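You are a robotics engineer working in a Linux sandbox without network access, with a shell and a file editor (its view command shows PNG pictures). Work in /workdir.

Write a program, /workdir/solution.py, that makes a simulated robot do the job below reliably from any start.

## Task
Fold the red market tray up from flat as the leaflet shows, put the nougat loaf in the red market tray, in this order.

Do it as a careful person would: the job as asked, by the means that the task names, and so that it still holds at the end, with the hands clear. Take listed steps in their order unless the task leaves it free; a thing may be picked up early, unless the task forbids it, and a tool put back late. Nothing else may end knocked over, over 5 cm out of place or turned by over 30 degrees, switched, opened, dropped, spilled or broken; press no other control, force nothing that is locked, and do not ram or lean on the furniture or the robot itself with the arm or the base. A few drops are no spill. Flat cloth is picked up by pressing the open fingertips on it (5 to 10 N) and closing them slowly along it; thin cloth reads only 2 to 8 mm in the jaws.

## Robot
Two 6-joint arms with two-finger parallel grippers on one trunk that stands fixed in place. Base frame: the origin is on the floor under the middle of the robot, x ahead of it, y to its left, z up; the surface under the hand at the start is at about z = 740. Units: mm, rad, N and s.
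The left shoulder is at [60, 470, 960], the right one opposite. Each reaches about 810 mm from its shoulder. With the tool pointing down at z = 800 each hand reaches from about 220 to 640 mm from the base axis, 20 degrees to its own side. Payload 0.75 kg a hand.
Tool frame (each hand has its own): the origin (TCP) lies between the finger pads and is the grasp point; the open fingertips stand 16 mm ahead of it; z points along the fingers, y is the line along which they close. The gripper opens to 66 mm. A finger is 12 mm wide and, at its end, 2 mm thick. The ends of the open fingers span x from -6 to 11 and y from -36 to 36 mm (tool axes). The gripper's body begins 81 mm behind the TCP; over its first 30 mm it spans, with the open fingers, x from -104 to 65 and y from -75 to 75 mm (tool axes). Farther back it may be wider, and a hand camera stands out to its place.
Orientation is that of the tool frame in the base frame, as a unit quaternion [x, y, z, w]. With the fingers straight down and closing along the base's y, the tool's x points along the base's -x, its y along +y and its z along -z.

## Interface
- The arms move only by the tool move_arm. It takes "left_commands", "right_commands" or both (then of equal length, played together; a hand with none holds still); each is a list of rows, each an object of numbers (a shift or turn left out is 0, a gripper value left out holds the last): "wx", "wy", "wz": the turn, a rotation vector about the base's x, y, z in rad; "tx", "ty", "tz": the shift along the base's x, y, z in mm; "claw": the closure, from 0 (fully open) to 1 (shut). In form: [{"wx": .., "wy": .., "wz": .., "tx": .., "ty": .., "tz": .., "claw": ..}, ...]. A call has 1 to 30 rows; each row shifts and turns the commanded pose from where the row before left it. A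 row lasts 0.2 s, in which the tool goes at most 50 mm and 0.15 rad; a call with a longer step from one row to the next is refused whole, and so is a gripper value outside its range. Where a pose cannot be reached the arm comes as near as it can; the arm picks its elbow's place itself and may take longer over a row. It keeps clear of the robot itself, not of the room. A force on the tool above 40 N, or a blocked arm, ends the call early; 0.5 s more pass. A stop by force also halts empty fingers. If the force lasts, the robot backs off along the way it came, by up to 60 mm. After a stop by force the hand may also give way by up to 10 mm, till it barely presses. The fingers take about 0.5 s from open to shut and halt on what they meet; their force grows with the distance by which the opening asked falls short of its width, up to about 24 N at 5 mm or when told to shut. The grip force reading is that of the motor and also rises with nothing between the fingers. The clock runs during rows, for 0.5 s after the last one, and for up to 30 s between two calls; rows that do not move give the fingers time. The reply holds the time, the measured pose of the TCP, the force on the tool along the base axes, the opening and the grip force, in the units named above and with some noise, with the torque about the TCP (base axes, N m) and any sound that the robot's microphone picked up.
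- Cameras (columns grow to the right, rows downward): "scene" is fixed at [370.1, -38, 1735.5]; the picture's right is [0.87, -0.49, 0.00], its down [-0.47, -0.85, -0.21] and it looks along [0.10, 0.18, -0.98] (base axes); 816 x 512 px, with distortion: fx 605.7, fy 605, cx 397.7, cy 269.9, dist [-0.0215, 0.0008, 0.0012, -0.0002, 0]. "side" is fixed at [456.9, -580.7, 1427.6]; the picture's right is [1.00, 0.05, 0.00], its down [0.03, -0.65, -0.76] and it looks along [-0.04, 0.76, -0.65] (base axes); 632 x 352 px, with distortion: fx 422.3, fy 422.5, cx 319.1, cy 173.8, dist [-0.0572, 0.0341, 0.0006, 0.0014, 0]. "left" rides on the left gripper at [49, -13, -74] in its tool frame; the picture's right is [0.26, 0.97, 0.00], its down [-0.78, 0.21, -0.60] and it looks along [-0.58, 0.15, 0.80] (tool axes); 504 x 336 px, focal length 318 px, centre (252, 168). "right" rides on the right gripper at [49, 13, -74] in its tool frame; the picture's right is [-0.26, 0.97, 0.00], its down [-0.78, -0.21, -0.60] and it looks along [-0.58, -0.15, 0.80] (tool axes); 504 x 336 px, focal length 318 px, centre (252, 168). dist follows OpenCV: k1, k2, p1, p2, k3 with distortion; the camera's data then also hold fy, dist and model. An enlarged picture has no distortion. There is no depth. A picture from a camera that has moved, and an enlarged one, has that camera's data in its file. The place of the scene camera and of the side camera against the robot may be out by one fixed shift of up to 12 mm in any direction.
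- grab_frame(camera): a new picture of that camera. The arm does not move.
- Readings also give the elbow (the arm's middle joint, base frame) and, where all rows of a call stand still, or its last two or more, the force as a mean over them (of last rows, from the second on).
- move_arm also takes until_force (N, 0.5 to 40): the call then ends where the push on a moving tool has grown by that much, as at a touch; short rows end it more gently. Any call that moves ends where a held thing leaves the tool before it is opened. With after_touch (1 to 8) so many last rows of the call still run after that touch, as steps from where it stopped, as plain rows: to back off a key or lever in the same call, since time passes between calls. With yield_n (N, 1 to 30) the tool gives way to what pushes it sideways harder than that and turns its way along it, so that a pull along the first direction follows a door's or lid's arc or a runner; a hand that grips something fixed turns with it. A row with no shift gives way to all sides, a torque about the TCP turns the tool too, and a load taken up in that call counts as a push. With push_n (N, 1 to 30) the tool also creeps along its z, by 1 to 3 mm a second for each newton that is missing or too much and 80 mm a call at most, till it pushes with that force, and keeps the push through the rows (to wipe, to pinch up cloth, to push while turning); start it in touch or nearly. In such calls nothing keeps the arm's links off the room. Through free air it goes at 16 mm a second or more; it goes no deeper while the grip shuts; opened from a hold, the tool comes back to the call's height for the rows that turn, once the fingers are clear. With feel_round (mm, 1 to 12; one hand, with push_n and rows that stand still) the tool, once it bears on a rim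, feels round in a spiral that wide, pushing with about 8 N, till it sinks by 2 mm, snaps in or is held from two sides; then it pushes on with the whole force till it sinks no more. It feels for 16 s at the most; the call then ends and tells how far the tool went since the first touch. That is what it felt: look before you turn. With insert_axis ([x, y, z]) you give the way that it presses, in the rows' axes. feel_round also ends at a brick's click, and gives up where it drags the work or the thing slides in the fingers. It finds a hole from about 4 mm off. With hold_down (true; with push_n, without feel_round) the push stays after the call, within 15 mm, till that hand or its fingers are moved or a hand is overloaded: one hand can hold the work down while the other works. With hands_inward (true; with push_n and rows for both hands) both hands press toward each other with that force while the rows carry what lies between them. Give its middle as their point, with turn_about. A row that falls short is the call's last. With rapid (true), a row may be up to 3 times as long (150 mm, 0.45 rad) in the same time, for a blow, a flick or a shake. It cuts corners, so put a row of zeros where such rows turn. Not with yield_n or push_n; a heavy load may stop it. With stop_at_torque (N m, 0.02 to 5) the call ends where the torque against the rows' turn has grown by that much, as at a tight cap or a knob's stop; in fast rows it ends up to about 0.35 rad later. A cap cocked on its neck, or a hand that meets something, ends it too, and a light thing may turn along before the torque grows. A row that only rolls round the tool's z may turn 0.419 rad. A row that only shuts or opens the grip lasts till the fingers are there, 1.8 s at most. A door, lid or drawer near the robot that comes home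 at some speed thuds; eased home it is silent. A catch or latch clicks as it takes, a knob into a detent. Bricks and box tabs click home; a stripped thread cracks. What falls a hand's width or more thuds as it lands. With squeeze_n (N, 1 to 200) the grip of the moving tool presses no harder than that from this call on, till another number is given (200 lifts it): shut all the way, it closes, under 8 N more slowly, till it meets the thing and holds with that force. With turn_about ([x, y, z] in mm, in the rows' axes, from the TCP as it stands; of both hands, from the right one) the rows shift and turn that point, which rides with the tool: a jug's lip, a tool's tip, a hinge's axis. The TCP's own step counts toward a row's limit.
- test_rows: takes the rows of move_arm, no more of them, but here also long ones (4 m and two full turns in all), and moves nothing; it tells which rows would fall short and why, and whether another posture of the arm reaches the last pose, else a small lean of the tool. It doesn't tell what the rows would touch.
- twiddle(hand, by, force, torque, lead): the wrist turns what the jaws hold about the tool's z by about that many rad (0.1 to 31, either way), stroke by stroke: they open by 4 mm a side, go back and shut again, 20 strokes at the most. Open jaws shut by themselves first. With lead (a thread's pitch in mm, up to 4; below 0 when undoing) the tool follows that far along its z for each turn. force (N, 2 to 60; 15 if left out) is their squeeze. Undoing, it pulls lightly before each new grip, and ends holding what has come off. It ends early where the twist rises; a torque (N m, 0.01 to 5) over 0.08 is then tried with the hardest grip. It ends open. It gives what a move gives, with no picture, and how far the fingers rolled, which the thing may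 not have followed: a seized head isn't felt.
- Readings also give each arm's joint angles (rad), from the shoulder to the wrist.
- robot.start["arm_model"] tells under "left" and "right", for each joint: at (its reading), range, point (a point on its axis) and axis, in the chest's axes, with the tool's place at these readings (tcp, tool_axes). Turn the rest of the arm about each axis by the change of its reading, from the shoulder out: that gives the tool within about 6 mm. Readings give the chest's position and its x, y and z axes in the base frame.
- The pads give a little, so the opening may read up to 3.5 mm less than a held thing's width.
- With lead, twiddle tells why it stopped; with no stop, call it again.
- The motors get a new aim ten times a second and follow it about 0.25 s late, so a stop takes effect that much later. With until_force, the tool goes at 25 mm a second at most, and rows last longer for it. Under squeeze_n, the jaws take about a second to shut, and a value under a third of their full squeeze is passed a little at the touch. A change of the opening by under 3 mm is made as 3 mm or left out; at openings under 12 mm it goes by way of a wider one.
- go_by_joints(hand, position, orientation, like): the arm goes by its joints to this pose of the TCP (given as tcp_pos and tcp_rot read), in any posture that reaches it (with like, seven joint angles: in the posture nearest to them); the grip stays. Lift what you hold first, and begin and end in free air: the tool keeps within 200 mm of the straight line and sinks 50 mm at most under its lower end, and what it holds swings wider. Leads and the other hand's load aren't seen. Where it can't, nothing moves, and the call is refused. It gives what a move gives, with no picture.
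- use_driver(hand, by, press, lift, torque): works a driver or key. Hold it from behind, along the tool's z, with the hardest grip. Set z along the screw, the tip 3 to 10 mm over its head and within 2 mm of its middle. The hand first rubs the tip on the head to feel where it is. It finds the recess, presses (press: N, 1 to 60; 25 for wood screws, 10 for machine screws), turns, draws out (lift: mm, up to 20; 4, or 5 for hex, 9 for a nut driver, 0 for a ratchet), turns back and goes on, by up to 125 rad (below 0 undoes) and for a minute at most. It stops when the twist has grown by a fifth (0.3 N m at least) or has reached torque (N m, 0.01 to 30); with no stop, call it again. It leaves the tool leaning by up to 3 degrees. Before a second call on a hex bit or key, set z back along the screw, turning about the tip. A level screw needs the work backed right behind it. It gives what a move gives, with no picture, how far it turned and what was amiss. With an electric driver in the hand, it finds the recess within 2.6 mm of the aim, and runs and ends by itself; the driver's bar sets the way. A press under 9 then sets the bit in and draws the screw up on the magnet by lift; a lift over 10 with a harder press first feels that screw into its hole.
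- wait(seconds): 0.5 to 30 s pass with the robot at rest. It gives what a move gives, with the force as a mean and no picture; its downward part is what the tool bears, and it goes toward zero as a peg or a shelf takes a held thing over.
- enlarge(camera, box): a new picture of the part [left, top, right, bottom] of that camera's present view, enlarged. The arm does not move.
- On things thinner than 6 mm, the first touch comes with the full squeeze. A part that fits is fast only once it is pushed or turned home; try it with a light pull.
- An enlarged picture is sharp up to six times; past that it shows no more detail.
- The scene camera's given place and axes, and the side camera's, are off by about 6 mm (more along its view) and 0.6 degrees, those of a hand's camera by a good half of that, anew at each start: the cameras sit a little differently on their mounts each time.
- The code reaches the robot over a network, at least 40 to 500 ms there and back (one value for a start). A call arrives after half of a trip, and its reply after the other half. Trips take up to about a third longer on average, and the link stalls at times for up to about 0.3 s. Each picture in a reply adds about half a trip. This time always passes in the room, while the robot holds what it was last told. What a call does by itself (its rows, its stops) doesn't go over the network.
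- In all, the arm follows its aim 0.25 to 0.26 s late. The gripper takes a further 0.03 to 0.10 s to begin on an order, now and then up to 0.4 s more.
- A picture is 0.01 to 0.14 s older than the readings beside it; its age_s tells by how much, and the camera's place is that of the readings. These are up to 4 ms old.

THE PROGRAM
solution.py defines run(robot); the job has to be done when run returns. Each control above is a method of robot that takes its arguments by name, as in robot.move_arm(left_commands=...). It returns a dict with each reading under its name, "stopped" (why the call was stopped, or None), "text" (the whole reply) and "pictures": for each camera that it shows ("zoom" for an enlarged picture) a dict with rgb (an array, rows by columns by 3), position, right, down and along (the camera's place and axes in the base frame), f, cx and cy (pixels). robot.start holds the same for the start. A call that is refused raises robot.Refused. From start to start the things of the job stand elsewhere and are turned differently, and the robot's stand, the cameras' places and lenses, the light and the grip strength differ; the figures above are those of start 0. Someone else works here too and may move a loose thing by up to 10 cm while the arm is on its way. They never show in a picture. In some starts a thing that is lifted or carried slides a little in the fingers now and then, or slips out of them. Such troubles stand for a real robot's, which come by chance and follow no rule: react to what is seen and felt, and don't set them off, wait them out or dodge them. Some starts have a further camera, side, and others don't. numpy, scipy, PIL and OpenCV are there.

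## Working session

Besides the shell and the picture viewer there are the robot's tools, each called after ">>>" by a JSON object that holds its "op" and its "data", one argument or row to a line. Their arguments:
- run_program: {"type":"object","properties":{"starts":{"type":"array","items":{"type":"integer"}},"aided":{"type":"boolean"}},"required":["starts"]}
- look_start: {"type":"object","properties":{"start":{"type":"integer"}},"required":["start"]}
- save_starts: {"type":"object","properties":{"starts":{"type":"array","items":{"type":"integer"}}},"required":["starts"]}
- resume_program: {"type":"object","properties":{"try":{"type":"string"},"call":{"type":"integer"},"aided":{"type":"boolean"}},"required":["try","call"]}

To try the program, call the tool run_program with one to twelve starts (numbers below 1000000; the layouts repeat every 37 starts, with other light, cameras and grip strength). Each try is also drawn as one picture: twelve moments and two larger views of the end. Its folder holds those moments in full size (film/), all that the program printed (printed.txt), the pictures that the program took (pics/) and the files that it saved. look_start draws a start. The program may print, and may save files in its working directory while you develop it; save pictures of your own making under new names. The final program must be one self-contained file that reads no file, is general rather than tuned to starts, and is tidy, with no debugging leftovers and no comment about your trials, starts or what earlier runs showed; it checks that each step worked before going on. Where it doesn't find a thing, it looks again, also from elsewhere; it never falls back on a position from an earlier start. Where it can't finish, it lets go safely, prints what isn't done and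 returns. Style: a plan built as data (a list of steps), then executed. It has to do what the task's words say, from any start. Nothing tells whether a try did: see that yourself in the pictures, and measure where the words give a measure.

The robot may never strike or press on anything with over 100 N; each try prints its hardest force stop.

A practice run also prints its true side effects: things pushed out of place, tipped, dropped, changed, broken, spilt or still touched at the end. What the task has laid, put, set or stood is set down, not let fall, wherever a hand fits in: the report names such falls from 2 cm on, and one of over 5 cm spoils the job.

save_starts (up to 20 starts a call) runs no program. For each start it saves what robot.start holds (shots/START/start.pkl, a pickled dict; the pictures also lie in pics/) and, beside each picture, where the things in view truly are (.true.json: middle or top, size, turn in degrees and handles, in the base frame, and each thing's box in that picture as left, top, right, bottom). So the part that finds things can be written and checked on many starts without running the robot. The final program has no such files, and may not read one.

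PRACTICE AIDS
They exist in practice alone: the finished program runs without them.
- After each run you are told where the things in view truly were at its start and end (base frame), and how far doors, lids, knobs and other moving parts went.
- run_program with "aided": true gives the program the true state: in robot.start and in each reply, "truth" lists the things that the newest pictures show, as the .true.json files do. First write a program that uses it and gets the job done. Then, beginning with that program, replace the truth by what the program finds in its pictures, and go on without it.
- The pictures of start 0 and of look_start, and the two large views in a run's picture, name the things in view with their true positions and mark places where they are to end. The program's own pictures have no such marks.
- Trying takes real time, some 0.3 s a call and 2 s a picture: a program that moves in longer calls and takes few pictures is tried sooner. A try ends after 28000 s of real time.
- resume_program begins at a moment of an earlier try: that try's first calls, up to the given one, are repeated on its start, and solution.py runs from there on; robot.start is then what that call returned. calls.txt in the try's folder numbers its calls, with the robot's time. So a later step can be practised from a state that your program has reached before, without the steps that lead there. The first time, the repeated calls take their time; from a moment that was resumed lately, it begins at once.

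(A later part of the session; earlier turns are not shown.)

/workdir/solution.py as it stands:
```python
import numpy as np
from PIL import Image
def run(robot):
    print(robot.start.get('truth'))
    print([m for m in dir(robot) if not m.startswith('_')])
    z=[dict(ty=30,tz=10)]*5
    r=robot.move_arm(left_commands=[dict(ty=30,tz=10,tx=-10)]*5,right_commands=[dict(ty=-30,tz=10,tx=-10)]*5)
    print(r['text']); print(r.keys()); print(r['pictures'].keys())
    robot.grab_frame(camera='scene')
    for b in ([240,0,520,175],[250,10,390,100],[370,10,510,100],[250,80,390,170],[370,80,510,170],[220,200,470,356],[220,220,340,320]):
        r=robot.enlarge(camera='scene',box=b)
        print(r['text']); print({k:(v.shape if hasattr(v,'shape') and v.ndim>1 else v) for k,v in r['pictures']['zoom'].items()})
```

View /workdir/dev/a.png

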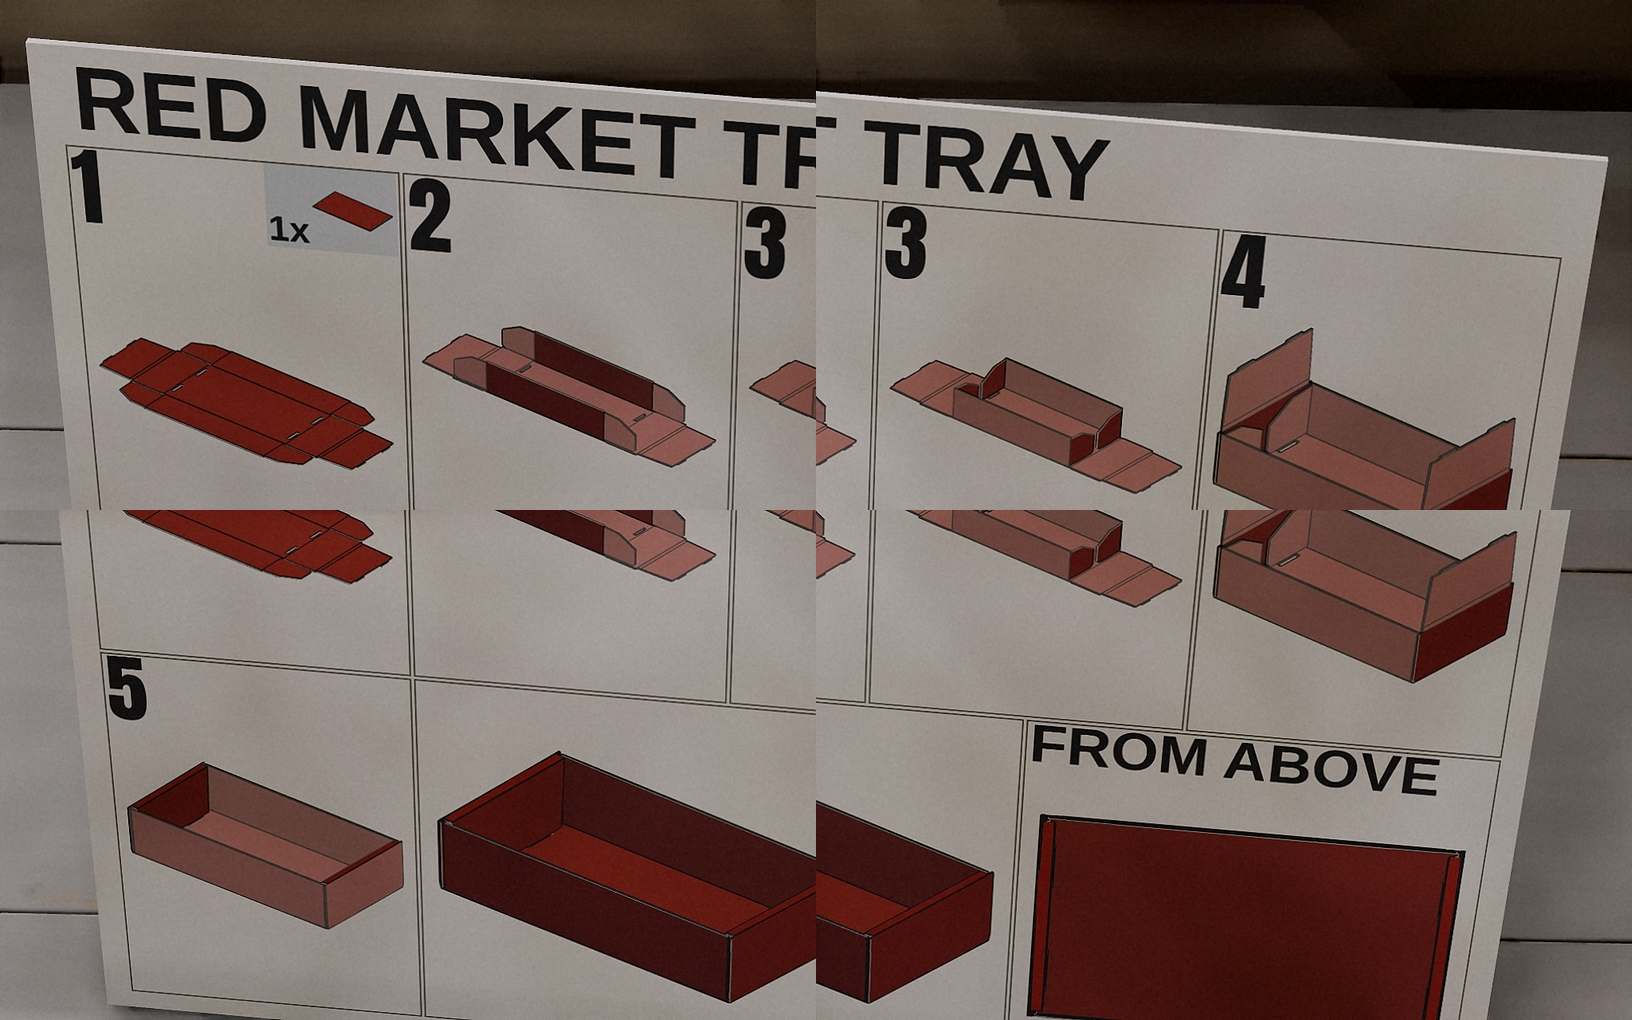

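View /workdir/runs/003_start14/pics/008_zoom.png

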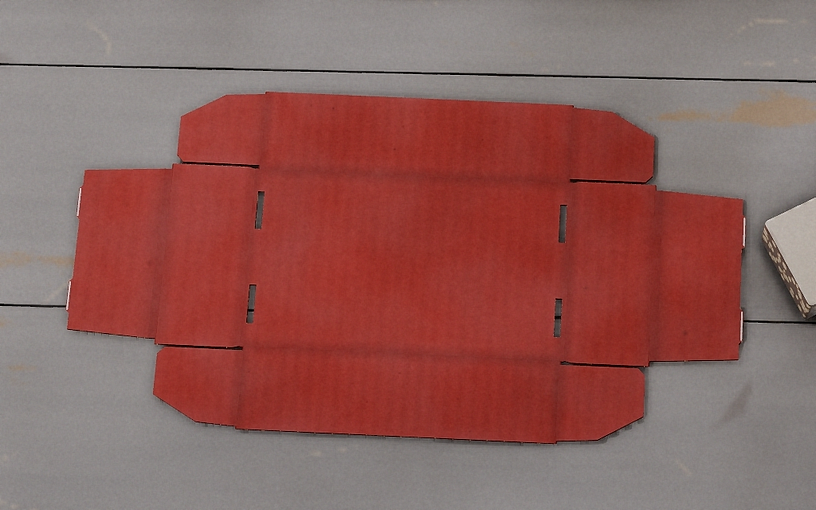

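View /workdir/runs/003_start14/film.png

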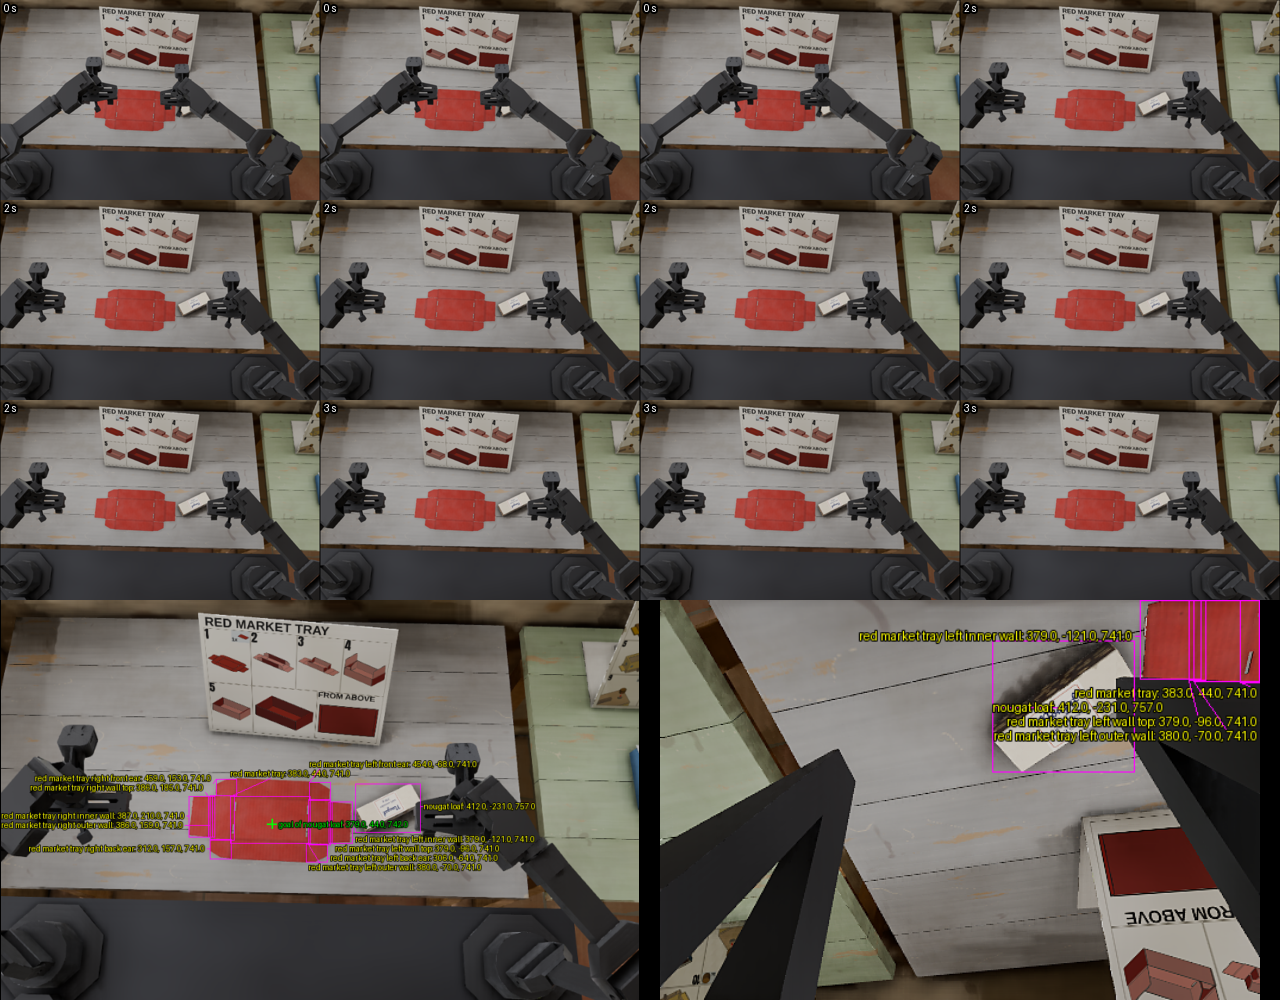

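```bash
cd /workdir; cat > dev/lib0.py <<'E'
import numpy as np, pickle
from scipy.spatial.transform import Rotation as Rot, Slerp
np.set_printoptions(precision=1, suppress=True, linewidth=200)
A=np.array
DOWN=A([[-1.,0,0],[0,1,0],[0,0,-1]])
def rz(d): return Rot.from_euler('z',d,degrees=True).as_matrix()
def ry(d): return Rot.from_euler('y',d,degrees=True).as_matrix()
def rx(d): return Rot.from_euler('x',d,degrees=True).as_matrix()
def rv(R): return Rot.from_matrix(R).as_rotvec()
class Bot:
    def __init__(s,robot):
        s.robot=robot; s.r=robot.start
        s.cmd={h:s.pose(h) for h in('left','right')}
        s.log=[]
    def pose(s,h): return A(s.r[h+'_tcp_pos'],float),Rot.from_quat(s.r[h+'_tcp_rot']).as_matrix()
    def rows(s,h,p,R,n):
        p0,R0=s.cmd[h]; d=(p-p0)/n; w=rv(R@R0.T)/n
        return [dict(tx=d[0],ty=d[1],tz=d[2],wx=w[0],wy=w[1],wz=w[2]) for _ in range(n)]
    def go(s,step=30,claw=None,hold=0,**kw):
        T={h:kw.pop(h) for h in('left','right') if h in kw}
        T={h:(A(t[0],float),s.cmd[h][1] if t[1] is None else t[1]) for h,t in T.items()}
        n=max([1]+[int(np.ceil(max(np.linalg.norm(p-s.cmd[h][0])/step,np.linalg.norm(rv(R@s.cmd[h][1].T))/0.14))) for h,(p,R) in T.items()])
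        c={}
        for h,(p,R) in T.items():
            rows=s.rows(h,p,R,n)+[dict(tx=0) for _ in range(hold)]
            if claw is not None:
                for r in rows: r['claw']=claw
            c[h+'_commands']=rows; s.cmd[h]=(p,R)
        N=n+hold
        for k in range(0,N,30):
            s.r=s.robot.move_arm(**{a:b[k:k+30] for a,b in c.items()},**kw)
            if s.r['stopped']: print('STOP',s.r['stopped']); break
        return s.r
    def show(s,h,tag=''):
        p,R=s.pose(h); pc,Rc=s.cmd[h]
        print(tag,h,'t',s.r['time'],'p',p,'err',p-pc,'rot',np.degrees(rv(R@Rc.T)),'F',A(s.r[h+'_ft_force']),'w',s.r[h+'_grip_width'])
    def zoom(s,cam,P,rad):
        c=s.robot.start['pictures'][cam] if cam in('scene','side') else None
        d=A(P)-c['position']; z=d@c['along']; u=c['cx']+c['f']*(d@c['right'])/z; v=c['cy']+c['f']*(d@c['down'])/z
        H,W=c['rgb'].shape[:2]; hh=rad*c['f']/z; hw=hh*W/H
        u=np.clip(u,hw,W-hw); v=np.clip(v,hh,H-hh)
        r=s.robot.enlarge(camera=cam,box=[int(u-hw),int(v-hh),int(u+hw),int(v+hh)])
        return r['pictures']['zoom']
E
cat > dev/e1.py <<'E'
def run(robot):
    b=Bot(robot)
    b.go(left=([330,380,1000],DOWN),right=([400,-100,950],DOWN))
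    print(b.r['text'])
    b.show('left');b.show('right')
    for i in range(3):
        b.go(right=(b.cmd['right'][0],None)); b.show('right','still')
    for d in (2,2,2,2,2,-2,-2,-2,-2,-2,-2,-2):
        b.go(right=(b.cmd['right'][0]+[d,0,0],None)); b.show('right','x%d'%d)
    for d in (2,2,2,2,2,-2,-2,-2,-2,-2,-2,-2):
        b.go(right=(b.cmd['right'][0]+[0,d,0],None)); b.show('right','y%d'%d)
    for d in (2,2,2,2,2,-2,-2,-2,-2,-2,-2,-2):
        b.go(right=(b.cmd['right'][0]+[0,0,d],None)); b.show('right','z%d'%d)
    H=rx(90)@DOWN
    b.go(right=([400,50,1050],H)); b.show('right'); print(b.r['right_joint angles'])
    b.zoom('scene',[400,-10,1050],100)
    b.go(right=([400,50,1050],H),claw=1,hold=4); b.show('right')
    b.zoom('scene',[400,-10,1050],100)
    H=ry(-90)@H
    b.go(right=([400,50,1050],H),claw=1); b.show('right'); print(b.r['right_joint angles'])
    b.zoom('scene',[400,-10,1050],100)
    robot.grab_frame(camera='right')
    b.go(right=([400,50,1050],H),claw=0,hold=4); b.show('right')
    b.zoom('scene',[400,-10,1050],100)
E
cat dev/lib0.py dev/e1.py > solution.py
```

```text
(no output)
```

>>> {"op": "run_program", "data": {
  "starts": [0]
}}

```text
start 0: the program ran to its end; ended at 57 s after 49 calls; force stops 0; side effects: none; picture: runs/004_start0/film.png
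truly, at the start (base frame, mm): red market tray middle [428.0, 219.0, 741.0], turned 83.0 degrees; nougat loaf middle [447.0, -132.0, 757.0], turned -13.0 degrees; red market tray inside top [424.0, 219.0, 742.0], turned 83.0 degrees; red market tray left inner wall middle [408.0, 54.0, 741.0], turned to -0.0 degrees (shut 90.0, open 0.0); red market tray left wall top middle [411.0, 80.0, 741.0], turned to -0.0 degrees (shut 90.0, open 0.0); red market tray right back ear middle [368.0, 338.0, 741.0], turned to 0.0 degrees (shut 90.0, open 0.0); red market tray back wall middle [353.0, 228.0, 741.0], turned to -0.0 degrees (shut 90.0, open 0.0); red market tray left outer wall middle [414.0, 105.0, 741.0], turned to 0.0 degrees (shut 90.0, open 0.0); red market tray left back ear middle [341.0, 118.0, 741.0], turned to 0.0 degrees (shut 90.0, open 0.0); red market tray right outer wall middle [442.0, 332.0, 741.0], turned to 0.0 degrees (shut 90.0, open 0.0); red market tray right wall top middle [445.0, 358.0, 741.0], turned to -0.0 degrees (shut 90.0, open 0.0); red market tray right inner wall middle [448.0, 383.0, 741.0], turned to -0.0 degrees (shut 90.0, open 0.0); red market tray left front ear middle [488.0, 100.0, 741.0], turned to -0.0 degrees (shut 90.0, open 0.0); red market tray right front ear middle [515.0, 320.0, 741.0], turned to 0.0 degrees (shut 90.0, open 0.0); red market tray front wall middle [503.0, 210.0, 741.0], turned to -0.0 degrees (shut 90.0, open 0.0)
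truly, at the end (base frame, mm): red market tray middle [428.0, 219.0, 741.0], turned 83.0 degrees; nougat loaf middle [447.0, -132.0, 757.0], turned -13.0 degrees; red market tray inside top [424.0, 219.0, 742.0], turned 83.0 degrees; red market tray right back ear middle [368.0, 338.0, 741.0], turned to 0.0 degrees (shut 90.0, open 0.0); red market tray right wall top middle [445.0, 358.0, 741.0], turned to -0.0 degrees (shut 90.0, open 0.0); red market tray right inner wall middle [448.0, 383.0, 741.0], turned to -0.0 degrees (shut 90.0, open 0.0); red market tray right outer wall middle [442.0, 332.0, 741.0], turned to 0.0 degrees (shut 90.0, open 0.0); red market tray back wall middle [353.0, 228.0, 741.0], turned to -0.0 degrees (shut 90.0, open 0.0); red market tray left inner wall middle [408.0, 54.0, 741.0], turned to -0.0 degrees (shut 90.0, open 0.0); red market tray left wall top middle [411.0, 80.0, 741.0], turned to -0.0 degrees (shut 90.0, open 0.0); red market tray left outer wall middle [414.0, 105.0, 741.0], turned to 0.0 degrees (shut 90.0, open 0.0); red market tray left back ear middle [341.0, 118.0, 741.0], turned to 0.0 degrees (shut 90.0, open 0.0); red market tray left front ear middle [488.0, 100.0, 741.0], turned to -0.0 degrees (shut 90.0, open 0.0); red market tray right front ear middle [515.0, 320.0, 741.0], turned to 0.0 degrees (shut 90.0, open 0.0); red market tray front wall middle [503.0, 210.0, 741.0], turned to -0.0 degrees (shut 90.0, open 0.0)
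truly, parts that move: red market tray left inner wall turns from 90 (shut) to 0 (open) degrees: -0 at the start, -0 to -0 on the way, -0 at the end; red market tray left wall top turns from 90 (shut) to 0 (open) degrees: -0 at the start, -0 to -0 on the way, -0 at the end; red market tray right back ear turns from 90 (shut) to 0 (open) degrees: 0 at the start, 0 to 0 on the way, 0 at the end; red market tray back wall turns from 90 (shut) to 0 (open) degrees: -0 at the start, -0 to -0 on the way, -0 at the end; red market tray left outer wall turns from 90 (shut) to 0 (open) degrees: 0 at the start, 0 to 0 on the way, 0 at the end; red market tray left back ear turns from 90 (shut) to 0 (open) degrees: 0 at the start, 0 to 0 on the way, 0 at the end; red market tray right outer wall turns from 90 (shut) to 0 (open) degrees: 0 at the start, 0 to 0 on the way, 0 at the end; red market tray right wall top turns from 90 (shut) to 0 (open) degrees: -0 at the start, -0 to -0 on the way, -0 at the end
7] rot [0.2 0.  0.1] F [-0.6 -0.8 -0.9] w 66.0
y-2 right t 24.7 p [395.1 -92.3 950.5] err [-0.9  1.7  0.5] rot [0.1 0.1 0.1] F [3.7 5.  2. ] w 66.0
y-2 right t 25.8 p [394.5 -94.2 946.9] err [-1.5  1.8 -3.1] rot [-0.2  0.3  0.1] F [4.7 6.3 1.8] w 66.0
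y-2 right t 26.8 p [395.2 -95.9 945.4] err [-0.8  2.1 -4.6] rot [-0.3  0.3  0.1] F [5.6 7.5 1.6] w 66.0
y-2 right t 27.9 p [395.  -98.6 942.4] err [-1.   1.4 -7.6] rot [-0.5  0.7  0.1] F [6.6 7.4 0.9] w 66.0
y-2 right t 28.9 p [394.6 -99.5 943. ] err [-1.4  2.5 -7. ] rot [-0.5  0.6  0.2] F [6.2 8.6 1. ] w 66.0
y-2 right t 30.0 p [ 394.6 -102.1  942.9] err [-1.4  1.9 -7.1] rot [-0.5  0.6  0.2] F [5.6 7.8 0.5] w 66.0
z2 right t 31.0 p [ 394.6 -102.3  943.1] err [-1.4  1.7 -8.9] rot [-0.5  0.6  0.2] F [ 4.5  4.8 -1.5] w 66.0
z2 right t 32.1 p [ 393.7 -103.3  943.5] err [ -2.3   0.7 -10.5] rot [-0.7  0.8  0.2] F [ 1.5  3.  -2.2] w 66.0
z2 right t 33.1 p [ 393.2 -104.2  945. ] err [ -2.8  -0.2 -11. ] rot [-0.8  0.9  0.2] F [ 1.1  2.  -2.8] w 66.0
z2 right t 34.1 p [ 393.5 -104.9  946.9] err [ -2.5  -0.9 -11.1] rot [-0.9  1.   0.2] F [ 0.   0.4 -2.7] w 66.0
z2 right t 35.2 p [ 394.1 -104.1  949.9] err [ -1.9  -0.1 -10.1] rot [-0.8  0.9  0.2] F [-0.4 -0.9 -3.5] w 66.0
z-2 right t 36.2 p [ 394.4 -103.8  950.3] err [-1.6  0.2 -7.7] rot [-0.7  0.8  0.2] F [3.4 3.9 0.1] w 66.0
z-2 right t 37.3 p [ 395.  -103.2  950.2] err [-1.   0.8 -5.8] rot [-0.5  0.6  0.2] F [4.7 4.3 0. ] w 66.0
z-2 right t 38.4 p [ 395.6 -102.8  949.9] err [-0.4  1.2 -4.1] rot [-0.2  0.5  0.2] F [6.1 7.6 2.1] w 66.0
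z-2 right t 39.4 p [ 395.3 -102.9  947.7] err [-0.7  1.1 -4.3] rot [-0.2  0.5  0.2] F [5.1 7.5 0.4] w 66.0
z-2 right t 40.5 p [ 395.2 -103.   946.4] err [-0.8  1.  -3.6] rot [-0.2  0.3  0.2] F [6.3 5.4 1.6] w 66.0
z-2 right t 41.6 p [ 395.  -103.2  944.9] err [-1.   0.8 -3.1] rot [-0.2  0.3  0.1] F [4.6 6.2 0.8] w 66.0
z-2 right t 42.7 p [ 395.3 -102.9  944.9] err [-0.7  1.1 -1.1] rot [-0.1  0.3  0.1] F [4.7 4.7 0.8] w 66.0
 right t 45.9 p [ 399.2   49.4 1048. ] err [-0.8 -0.6 -2. ] rot [-0.6  0.7 -0.6] F [-5.  -3.6  0.1] w 66.0
[0.759, 0.517, 0.0, 1.545, 1.988, 0.904, -0.621]
 right t 48.8 p [ 399.9   49.9 1048.8] err [-0.1 -0.1 -1.2] rot [-0.2  0.8 -0.6] F [-3.  -3.   1.1] w 0.0
 right t 52.6 p [ 398.1   50.6 1048.7] err [-1.9  0.6 -1.3] rot [-0.3  0.9  1. ] F [-5.2 -3.8  1.3] w 0.0
[0.754, 0.529, 0.0, 1.522, 1.962, 0.93, -2.166]
 right t 56.2 p [ 398.2   50.5 1049.3] err [-1.8  0.5 -0.7] rot [-0.1  0.8  1.1] F [-4.6 -3.3  0.1] w 66.0
```

```bash
cd /workdir/runs/004_start0; head -44 printed.txt; cd pics; ls *zoom.png; python3 -c "
from PIL import Image; import numpy as np,glob
a=[np.array(Image.open(f).convert('RGB')) for f in sorted(glob.glob('*zoom.png'))]
a=[x[:505,:816] for x in a]
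Image.fromarray((255*(np.vstack([np.hstack(a[:2]),np.hstack(a[2:])])/255)**0.7).astype('uint8')).save('/workdir/dev/a.png')"
```

```text
time: 1.4
left_tcp_pos: [331.3, 379.2, 999.3]
left_tcp_rot: [0.0, 1.0, 0.001, -0.004]
left_ft_force: [4.1, -1.0, 0.4]
left_moment: [0.04, 0.11, 0.01]
left_grip_width: 66.0
left_gripper_force: 0.0
left_joint angles: [0.323, -0.211, 0.0, 2.007, 0.002, 1.354, 0.323]
left_elbow: [55.2, 471.9, 1266.0]
right_tcp_pos: [400.7, -100.3, 942.7]
right_tcp_rot: [0.001, 1.0, -0.005, -0.006]
right_ft_force: [6.3, 7.0, 0.0]
right_moment: [-0.11, 0.05, -0.01]
right_grip_width: 66.0
right_gripper_force: 0.0
right_joint angles: [0.826, 0.555, 0.0, 1.155, 0.002, 1.449, 0.826]
right_elbow: [201.9, -317.0, 1184.0]
left joints allow a turn about the tool's z of: [3.316, -2.618]
right joints allow a turn about the tool's z of: [2.094, -3.84]
chest position: [0.1, 0.0, 960.0]
chest axes: [[1.0, 0.0, 0.0], [0.0, 1.0, 0.0], [0.0, 0.0, 1.0]]
 left t 1.4 p [331.3 379.2 999.3] err [ 1.3 -0.8 -0.7] rot [0.1 0.5 0. ] F [ 4.1 -1.   0.4] w 66.0
 right t 1.4 p [ 400.7 -100.3  942.7] err [ 0.7 -0.3 -7.3] rot [-0.6  0.7 -0.1] F [6.3 7.  0. ] w 66.0
still right t 2.4 p [ 400.6 -100.4  942.8] err [ 0.6 -0.4 -7.2] rot [-0.6  0.6 -0.1] F [6.4 6.9 0.4] w 66.0
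still right t 3.5 p [ 400.5 -100.5  942.9] err [ 0.5 -0.5 -7.1] rot [-0.6  0.6 -0.1] F [ 6.9  6.5 -0.2] w 66.0
still right t 4.6 p [ 400.4 -100.5  943. ] err [ 0.4 -0.5 -7. ] rot [-0.6  0.6 -0.1] F [7. 6. 0.] w 66.0
x2 right t 5.7 p [ 400.3 -100.5  943.2] err [-1.7 -0.5 -6.8] rot [-0.5  0.6  0.1] F [ 0.3  0.  -1.4] w 66.0
x2 right t 6.7 p [ 401.5 -101.   944.4] err [-2.5 -1.  -5.6] rot [-0.5  0.5  0.1] F [-2.6 -1.9 -1.9] w 66.0
x2 right t 7.8 p [ 403.  -100.8  946.9] err [-3.  -0.8 -3.1] rot [-0.2  0.5  0.1] F [-3.5 -3.6 -2.5] w 66.0
x2 right t 8.9 p [ 405.3 -100.8  949.5] err [-2.7 -0.8 -0.5] rot [0.  0.1 0.1] F [-4.9 -4.6 -1.1] w 66.0
x2 right t 10.0 p [ 408.  -100.8  952.3] err [-2.  -0.8  2.3] rot [ 0.3 -0.1  0.1] F [-6.7 -6.1 -1.7] w 66.0
x-2 right t 11.1 p [ 408.2 -100.7  952.4] err [ 0.2 -0.7  2.4] rot [ 0.3 -0.1  0.1] F [ 0.1 -0.6  0.1] w 66.0
x-2 right t 12.1 p [ 407.5 -100.6  950.9] err [ 1.5 -0.6  0.9] rot [0.2 0.  0.1] F [4.2 3.1 1.8] w 66.0
x-2 right t 13.1 p [ 405.4 -100.4  948.6] err [ 1.4 -0.4 -1.4] rot [0.  0.2 0.1] F [4.2 4.8 1.8] w 66.0
x-2 right t 14.2 p [ 403.3 -100.4  946.1] err [ 1.3 -0.4 -3.9] rot [-0.2  0.5  0.1] F [5.9 5.2 1.1] w 66.0
x-2 right t 15.2 p [ 401.3 -100.1  944. ] err [ 1.3 -0.1 -6. ] rot [-0.5  0.6  0.1] F [5.8 6.4 0.3] w 66.0
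x-2 right t 16.3 p [ 399.1 -100.1  942.3] err [ 1.1 -0.1 -7.7] rot [-0.5  0.7  0.1] F [6.5 6.3 0.5] w 66.0
x-2 right t 17.3 p [ 397.5 -100.2  943.1] err [ 1.5 -0.2 -6.9] rot [-0.5  0.7  0.2] F [6.9 7.8 0.6] w 66.0
y2 right t 18.4 p [396.4 -99.7 943.2] err [ 0.4 -1.7 -6.8] rot [-0.5  0.7  0.2] F [ 4.2  5.9 -0.2] w 66.0
y2 right t 19.4 p [394.9 -98.  943.8] err [-1.1 -2.  -6.2] rot [-0.5  0.6  0.2] F [-1.1 -2.7 -2.8] w 66.0
y2 right t 20.5 p [395.3 -96.1 947.3] err [-0.7 -2.1 -2.7] rot [-0.2  0.5  0.1] F [-3.9 -4.  -1.6] w 66.0
y2 right t 21.6 p [395.5 -94.5 949.4] err [-0.5 -2.5 -0.6] rot [0.  0.2 0.1] F [-3.2 -5.  -1.3] w 66.0
y2 right t 22.6 p [395.1 -92.2 951.9] err [-0.9 -2.2  1.9] rot [0.2 0.  0.1] F [-5.5 -6.  -1.8] w 66.0
y-2 right t 23.7 p [395.7 -91.7 951.7] err [-0.3  0.3  1.7] rot [0.2 0.  0.1] F [-0.6 -0.8 -0.9] w 66.0
050_zoom.png
053_zoom.png
055_zoom.png
059_zoom.png
```

View /workdir/dev/a.png

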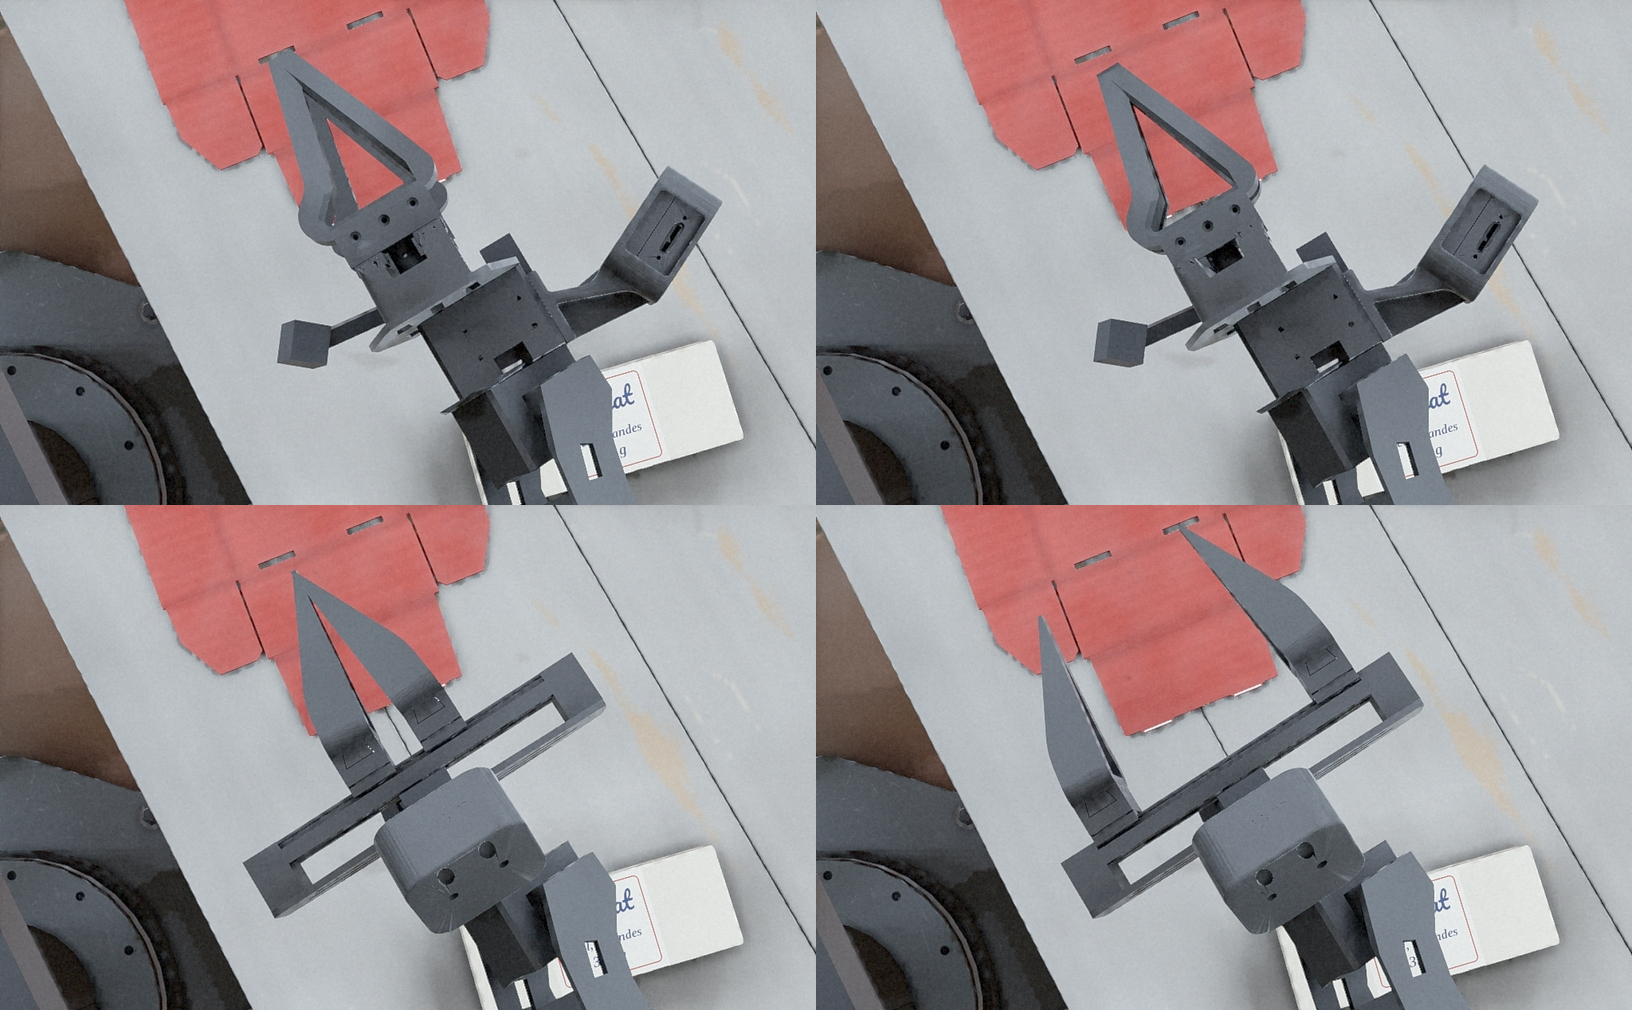

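```bash
cd /workdir; cat >> dev/lib0.py <<'E'
    def truth(s):
        return {t['name'].replace('red market tray','').strip():t for t in s.r.get('truth',[])}
    def angles(s,tag=''):
        T=s.truth(); ab=lambda n:''.join(w[0] for w in n.split())
        print(tag,'|',' '.join(f"{ab(n)}={t['now']:.0f}" for n,t in sorted(T.items()) if 'now' in t and abs(t['now'])>0.6),'| tray',T['']['centre'] if '' in T else None,T['']['yaw'] if '' in T else None,T['']['tilt'] if '' in T else None, [l for l in s.r['text'].split('\n') if 'ound' in l or 'click' in l])
    def frame(s):
        t=s.truth()['']; y=t['yaw']%180
        return A(t['centre'][:2]+[740.]),rz(y-90)
    def sync(s,h): s.cmd[h]=s.pose(h)
def tip(P,R,off=(2.5,0,16)): return A(P,float)-R@A(off,float),R
E
cat > dev/e2.py <<'E'
def run(robot):
    b=Bot(robot); b.angles()
    C,F=b.frame(); W=lambda x,y,z:C+F@A([x,y,z])
    RL=F@rx(-25)@DOWN
    RR=F@rx(10)@ry(-35)@DOWN
    b.go(left=tip(W(10,55,60),RL),right=tip(W(-115,-40,60),RR),claw=1)
    b.show('left');b.show('right')
    b.go(left=tip(W(10,55,12),RL),right=tip(W(-115,-40,12),RR))
    b.show('left');b.show('right')
    for i in range(10):
        b.go(left=tip(W(10,55,9-3*i),RL),right=tip(W(-115,-40,max(9-3*i,-9)),RR))
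        b.show('left');b.show('right')
    b.zoom('side',W(-60,0,20),110)
    for x in (-108,-101,-94,-87):
        b.go(right=tip(W(x,-40,-5),RR)); b.show('right'); b.angles()
    b.zoom('side',W(-60,0,20),110)
    for a in range(0,131,10):
        x=-52-38*np.cos(np.radians(a)); z=38*np.sin(np.radians(a))
        b.go(right=tip(W(x,-40,z),RR)); b.show('right'); b.angles(a)
        if a in(30,90): b.zoom('side',W(-60,0,20),110); b.angles(a)
    b.go(right=tip(W(-130,-40,40),RR)); b.angles('free')
    b.r=robot.wait(seconds=5); b.angles('5s')
    b.zoom('side',W(-60,0,20),110)
    b.r=robot.wait(seconds=25); b.angles('30s')
E
cat dev/lib0.py dev/e2.py > solution.py
cat > dev/mont.py <<'E'
import sys,glob,numpy as np,cv2
from PIL import Image
d=sorted(glob.glob('/workdir/runs/*'+(sys.argv[1] if len(sys.argv)>1 and sys.argv[1]!='-' else '')+'*'))[-1]
pat=sys.argv[2] if len(sys.argv)>2 else 'zoom'
cols=int(sys.argv[3]) if len(sys.argv)>3 else 2
w=int(sys.argv[4]) if len(sys.argv)>4 else 600
fs=sorted(f for f in glob.glob(d+'/pics/*.png') if pat in f.split('/')[-1])
if len(sys.argv)>5: fs=eval('fs['+sys.argv[5]+']') if ':' in sys.argv[5] else [fs[int(i)] for i in sys.argv[5].split(',')]
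ims=[]
for f in fs:
    im=np.array(Image.open(f).convert('RGB')); im=cv2.resize(im,(w,int(w*0.6)),interpolation=cv2.INTER_AREA)
    im=(255*(im/255)**0.75).astype('uint8')
    cv2.putText(im,f.split('/')[-1][:-4],(3,14),0,0.5,(255,255,0),1); ims.append(im)
while len(ims)%cols: ims.append(np.zeros_like(ims[0]))
Image.fromarray(np.vstack([np.hstack(ims[k:k+cols]) for k in range(0,len(ims),cols)])).save('/workdir/dev/a.png'); print(d,len(fs))
E
```

```text
(no output)
```

>>> {"op": "run_program", "data": {
  "starts": [1],
  "aided": true
}}

```text
start 1: the program ran to its end; ended at 67 s after 38 calls; force stops 1, the hardest at 40 N; side effects: market tray is still touched; picture: runs/005_start1/film.png
truly, at the start (base frame, mm): red market tray middle [423.0, 8.0, 741.0], turned 100.0 degrees; nougat loaf middle [489.0, -341.0, 757.0], turned -178.0 degrees; red market tray inside top [419.0, 7.0, 742.0], turned 100.0 degrees; red market tray right back ear middle [331.0, 104.0, 741.0], turned to 0.0 degrees (shut 90.0, open 0.0); red market tray right outer wall middle [403.0, 121.0, 741.0], turned to 0.0 degrees (shut 90.0, open 0.0); red market tray right wall top middle [398.0, 146.0, 741.0], turned to -0.0 degrees (shut 90.0, open 0.0); red market tray right inner wall middle [394.0, 171.0, 741.0], turned to -0.0 degrees (shut 90.0, open 0.0); red market tray back wall middle [348.0, -5.0, 741.0], turned to -0.0 degrees (shut 90.0, open 0.0); red market tray right front ear middle [476.0, 130.0, 741.0], turned to 0.0 degrees (shut 90.0, open 0.0); red market tray front wall middle [497.0, 21.0, 741.0], turned to -0.0 degrees (shut 90.0, open 0.0); red market tray left back ear middle [370.0, -114.0, 741.0], turned to 0.0 degrees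 (shut 90.0, open 0.0); red market tray left inner wall middle [452.0, -155.0, 741.0], turned to -0.0 degrees (shut 90.0, open 0.0); red market tray left wall top middle [448.0, -130.0, 741.0], turned to -0.0 degrees (shut 90.0, open 0.0); red market tray left outer wall middle [443.0, -105.0, 741.0], turned to 0.0 degrees (shut 90.0, open 0.0); red market tray left front ear middle [515.0, -88.0, 741.0], turned to -0.0 degrees (shut 90.0, open 0.0); leaflet middle [714.0, 13.0, 873.0], turned -74.0 degrees
truly, at the end (base frame, mm): red market tray middle [427.0, 3.0, 741.0], turned 100.0 degrees; nougat loaf middle [489.0, -341.0, 757.0], turned -178.0 degrees; red market tray inside top [423.0, 3.0, 742.0], turned 100.0 degrees; red market tray right outer wall middle [407.0, 116.0, 741.0], turned to 0.0 degrees (shut 90.0, open 0.0); red market tray right front ear middle [480.0, 125.0, 741.0], turned to 0.0 degrees (shut 90.0, open 0.0); red market tray right wall top middle [402.0, 141.0, 741.0], turned to -0.0 degrees (shut 90.0, open 0.0); red market tray front wall middle [502.0, 17.0, 741.0], turned to 0.0 degrees (shut 90.0, open 0.0); red market tray right back ear middle [335.0, 99.0, 741.0], turned to 0.0 degrees (shut 90.0, open 0.0); red market tray back wall middle [353.0, -10.0, 741.0], turned to 0.1 degrees (shut 90.0, open 0.0); red market tray right inner wall middle [398.0, 166.0, 741.0], turned to -0.0 degrees (shut 90.0, open 0.0); red market tray left back ear middle [374.0, -119.0, 741.0], turned to 0.1 degrees (shut 90.0, open 0.0); red market tray left outer wall middle [448.0, -109.0, 741.0], turned to 0.2 degrees (shut 90.0, open 0.0); red market tray left wall top middle [452.0, -135.0, 741.0], turned to -0.0 degrees (shut 90.0, open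 0.0); red market tray left front ear middle [520.0, -93.0, 741.0], turned to -0.0 degrees (shut 90.0, open 0.0); red market tray left inner wall middle [457.0, -160.0, 741.0], turned to -0.0 degrees (shut 90.0, open 0.0); leaflet middle [714.0, 13.0, 873.0], turned -74.0 degrees
truly, parts that move: red market tray right back ear turns from 90 (shut) to 0 (open) degrees: 0 at the start, 0 to 0 on the way, 0 at the end; red market tray right outer wall turns from 90 (shut) to 0 (open) degrees: 0 at the start, 0 to 0 on the way, 0 at the end; red market tray right wall top turns from 90 (shut) to 0 (open) degrees: -0 at the start, -0 to -0 on the way, -0 at the end; red market tray right inner wall turns from 90 (shut) to 0 (open) degrees: -0 at the start, -0 to -0 on the way, -0 at the end; red market tray back wall turns from 90 (shut) to 0 (open) degrees: -0 at the start, -0 to 0.2 on the way, 0.1 at the end; red market tray right front ear turns from 90 (shut) to 0 (open) degrees: 0 at the start, 0 to 0 on the way, 0 at the end; red market tray front wall turns from 90 (shut) to 0 (open) degrees: -0 at the start, -0 to -0 on the way, 0 at the end; red market tray left back ear turns from 90 (shut) to 0 (open) degrees: 0 at the start, 0 to 0.1 on the way, 0.1 at the end
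27.0, 3.0, 741.0] 100.0 0 []
 right t 18.2 p [326.6 -53.3 760.7] err [-11.1  -3.1  11.4] rot [-0.2 -1.3  1.3] F [-2.6 -4.8  2. ] w 0.0
 |  | tray [427.0, 3.0, 741.0] 100.0 0 []
 right t 19.6 p [325.7 -53.9 759.9] err [-9.  -3.2  5.6] rot [-0.4 -0.9  1.3] F [ 1.9  1.4 -2. ] w 0.0
0 |  | tray [427.0, 3.0, 741.0] 100.0 0 []
 right t 20.5 p [324.4 -55.3 760.9] err [-10.9  -4.7  -0. ] rot [-1.  -0.7  1.4] F [ 1.4  1.9 -5.1] w 0.0
10 |  | tray [427.0, 3.0, 741.0] 100.0 0 []
 right t 21.5 p [324.2 -54.9 765.8] err [-12.8  -4.6  -1.5] rot [-1.3 -0.5  1.5] F [-0.1  0.1 -4. ] w 0.0
20 |  | tray [427.0, 3.0, 741.0] 100.0 0 []
 right t 22.4 p [324.9 -54.8 770.6] err [-14.8  -4.9  -2.7] rot [-1.3 -0.5  1.6] F [ 0.6 -0.8 -4.2] w 0.0
30 |  | tray [427.0, 3.0, 741.0] 100.0 0 []
30 |  | tray [427.0, 3.0, 741.0] 100.0 0 []
 right t 23.8 p [329.  -54.1 775.7] err [-14.5  -4.9  -3. ] rot [-1.4 -0.5  1.6] F [ 0.   0.2 -4.5] w 0.0
40 |  | tray [427.0, 3.0, 741.0] 100.0 0 []
 right t 24.8 p [333.7 -53.6 780.6] err [-14.4  -5.2  -2.8] rot [-1.4 -0.4  1.5] F [ 0.3  0.2 -4. ] w 0.0
50 |  | tray [427.0, 3.0, 741.0] 100.0 0 []
 right t 25.8 p [339.4 -52.2 785.2] err [-14.   -4.8  -2. ] rot [-1.4 -0.5  1.6] F [ 0.1  0.1 -3.1] w 0.0
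60 |  | tray [427.0, 3.0, 741.0] 100.0 0 []
 right t 26.7 p [344.9 -50.6 788.5] err [-14.5  -4.2  -1.5] rot [-1.3 -0.5  1.5] F [-0.5 -0.2 -4.1] w 0.0
70 |  | tray [427.0, 3.0, 741.0] 100.0 0 []
 right t 27.7 p [351.7 -49.3 792.5] err [-14.   -4.    0.8] rot [-1.1 -0.7  1.5] F [-0.8 -0.8 -2.2] w 0.0
80 |  | tray [427.0, 3.0, 741.0] 100.0 0 []
 right t 28.7 p [359.1 -48.  796.5] err [-13.1  -3.9   4.2] rot [-0.9 -0.9  1.2] F [-1.1 -2.  -1. ] w 0.0
90 |  | tray [427.0, 3.0, 741.0] 100.0 0 []
90 |  | tray [427.0, 3.0, 741.0] 100.0 0 []
 right t 30.1 p [365.8 -45.3 801.3] err [-12.9  -2.3   9.6] rot [-0.3 -1.3  1.4] F [-2.6 -4.   1.4] w 0.0
100 |  | tray [427.0, 3.0, 741.0] 100.0 0 []
 right t 31.1 p [372.8 -43.9 799.7] err [-12.2  -2.    9.7] rot [-0.3 -1.1  1.3] F [-2.6 -4.8  2. ] w 0.0
110 |  | tray [427.0, 3.0, 741.0] 100.0 0 []
 right t 32.0 p [378.9 -42.1 796. ] err [-12.   -1.3   8.8] rot [-0.3 -1.1  1.3] F [-2.5 -3.7  3. ] w 0.0
120 |  | tray [427.0, 3.0, 741.0] 100.0 0 []
 right t 33.0 p [384.8 -41.9 792.3] err [-11.4  -2.    8.9] rot [-0.3 -1.1  1.2] F [-2.9 -3.5  2.4] w 0.0
130 |  | tray [427.0, 3.0, 741.0] 100.0 0 []
free |  | tray [427.0, 3.0, 741.0] 100.0 0 []
5s |  | tray [427.0, 3.0, 741.0] 100.0 0 []
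30s |  | tray [427.0, 3.0, 741.0] 100.0 0 []
```

```bash
cd /workdir; head -42 $(ls -d runs/* | tail -1)/printed.txt; python3 dev/mont.py
```

```text
 |  | tray [423.0, 8.0, 741.0] 100.0 0 []
 left t 2.7 p [422.7  71.7 820.2] err [-1.9  0.7  5.7] rot [-0.  -0.4  0.4] F [ 0.6 -1.1  2.4] w 0.0
 right t 2.7 p [308.3 -62.3 816.9] err [-1.8 -7.2  2.6] rot [-0.3 -0.1 -0.2] F [-1.8 -4.1  1.7] w 0.0
 left t 3.9 p [423.3  71.1 772.9] err [-1.3  0.1  6.4] rot [-0.  -0.3  0.4] F [ 1.7 -1.5  1.6] w 0.0
 right t 3.9 p [308.7 -62.  769.4] err [-1.4 -6.9  3.1] rot [-0.4 -0.2 -0.2] F [-1.5 -4.3  1.6] w 0.0
 left t 4.9 p [422.9  71.1 768.9] err [-1.7  0.1  5.4] rot [-0.1 -0.3  0.4] F [1.5 0.1 1.7] w 0.0
 right t 4.9 p [309.  -61.9 765.9] err [-1.1 -6.8  2.6] rot [-0.4 -0.4 -0. ] F [-1.5 -3.   1.9] w 0.0
 left t 5.8 p [422.1  71.1 765.5] err [-2.5  0.1  5. ] rot [-0.2 -0.2  0.4] F [0.3 0.5 2. ] w 0.0
 right t 5.8 p [309.  -62.  762.2] err [-1.1 -6.9  1.9] rot [-0.4 -0.4 -0.1] F [-1.5 -2.7  2.9] w 0.0
 left t 6.8 p [422.1  71.3 762. ] err [-2.5  0.3  4.5] rot [-0.2 -0.2  0.4] F [0.3 0.  2.4] w 0.0
 right t 6.8 p [309.4 -61.1 759.6] err [-0.7 -6.   2.3] rot [-0.5 -0.4  0.1] F [-2.  -3.2  2.7] w 0.0
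 left t 7.8 p [421.9  71.6 758. ] err [-2.7  0.6  3.5] rot [-0.2 -0.1  0.2] F [-0.8 -0.3  2.5] w 0.0
 right t 7.8 p [309.4 -60.4 758.5] err [-0.7 -5.3  4.2] rot [-0.4 -0.5  0.1] F [-5.1 -8.  10.1] w 0.0
 left t 8.7 p [422.   71.4 756.2] err [-2.6  0.4  4.7] rot [-0.3 -0.2  0.3] F [-1.4  1.8  5.6] w 0.0
 right t 8.7 p [310.1 -59.3 758.4] err [-0.  -4.2  7.1] rot [-0.1 -0.7  0.4] F [ -8.2 -12.3  19.1] w 0.0
 left t 9.7 p [422.3  71.3 755.9] err [-2.3  0.3  7.4] rot [-0.4 -0.2  0.4] F [-3.6  3.9  8.3] w 0.0
 right t 9.7 p [310.3 -59.  758.3] err [ 0.2 -3.9 10. ] rot [-0.  -1.   0.3] F [-10.7 -18.3  25.7] w 0.0
 left t 10.7 p [423.3  70.4 755.7] err [-1.3 -0.6 10.2] rot [-0.7 -0.4  0.5] F [-4.7  4.9 12.2] w 0.0
 right t 10.7 p [310.8 -58.  758.1] err [ 0.7 -2.9 12.8] rot [ 0.2 -1.3  0.3] F [-12.1 -20.1  28.6] w 0.0
 left t 11.6 p [423.7  69.9 755.5] err [-0.9 -1.1 13. ] rot [-1.  -0.6  0.6] F [-6.5  5.9 14.9] w 0.0
 right t 11.6 p [310.9 -57.9 758. ] err [ 0.8 -2.8 12.7] rot [ 0.2 -1.3  0.3] F [-12.3 -19.9  29.2] w 0.0
 left t 12.6 p [424.3  69.2 755.4] err [-0.3 -1.8 15.9] rot [-1.1 -0.6  0.6] F [-6.5  6.4 18. ] w 0.0
 right t 12.6 p [311.  -57.8 758. ] err [ 0.9 -2.7 12.7] rot [ 0.2 -1.3  0.3] F [-12.2 -19.8  28.6] w 0.0
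 left t 13.6 p [425.4  68.3 755.3] err [ 0.8 -2.7 18.8] rot [-1.4 -0.8  0.6] F [-8.2  8.8 21.4] w 0.0
 right t 13.6 p [311.1 -57.7 758. ] err [ 1.  -2.6 12.7] rot [ 0.2 -1.3  0.3] F [-12.  -19.   28.4] w 0.0
 right t 14.9 p [311.9 -56.2 758.4] err [-5.1 -2.3  9.1] rot [-0.2 -1.2  0.8] F [-12.8 -18.5  24.3] w 0.0
 |  | tray [427.0, 4.0, 741.0] 100.0 0 []
STOP stopped in row 1 (right hand): the force on the tool passed its limit at 40 N (the readings are from after the stop); the commanded pose is now the measured one
 right t 16.2 p [313.  -50.9 759.6] err [-10.9   1.8  10.3] rot [ 0.3 -1.2  1.6] F [1.1 1.4 0.1] w 0.0
 |  | tray [427.0, 3.0, 741.0] 100.0 0 []
 right t 17.2 p [319.2 -54.  759.6] err [-11.6  -2.6  10.3] rot [-0.3 -1.3  1.2] F [-1.8 -4.4  1.4] w 0.0
 |  | tray [427.0, 3.0, 741.0] 100.0 0 []
 right t 18.2 p [326.6 -53.3 760.7] err [-11.1  -3.1  11.4] rot [-0.2 -1.3  1.3] F [-2.6 -4.8  2. ] w 0.0
 |  | tray [427.0, 3.0, 741.0] 100.0 0 []
 right t 19.6 p [325.7 -53.9 759.9] err [-9.  -3.2  5.6] rot [-0.4 -0.9  1.3] F [ 1.9  1.4 -2. ] w 0.0
0 |  | tray [427.0, 3.0, 741.0] 100.0 0 []
 right t 20.5 p [324.4 -55.3 760.9] err [-10.9  -4.7  -0. ] rot [-1.  -0.7  1.4] F [ 1.4  1.9 -5.1] w 0.0
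10 |  | tray [427.0, 3.0, 741.0] 100.0 0 []
 right t 21.5 p [324.2 -54.9 765.8] err [-12.8  -4.6  -1.5] rot [-1.3 -0.5  1.5] F [-0.1  0.1 -4. ] w 0.0
20 |  | tray [427.0, 3.0, 741.0] 100.0 0 []
 right t 22.4 p [324.9 -54.8 770.6] err [-14.8  -4.9  -2.7] rot [-1.3 -0.5  1.6] F [ 0.6 -0.8 -4.2] w 0.0
30 |  | tray [427.0, 3.0, 741.0] 100.0 0 []
/workdir/runs/005_start1 5
```

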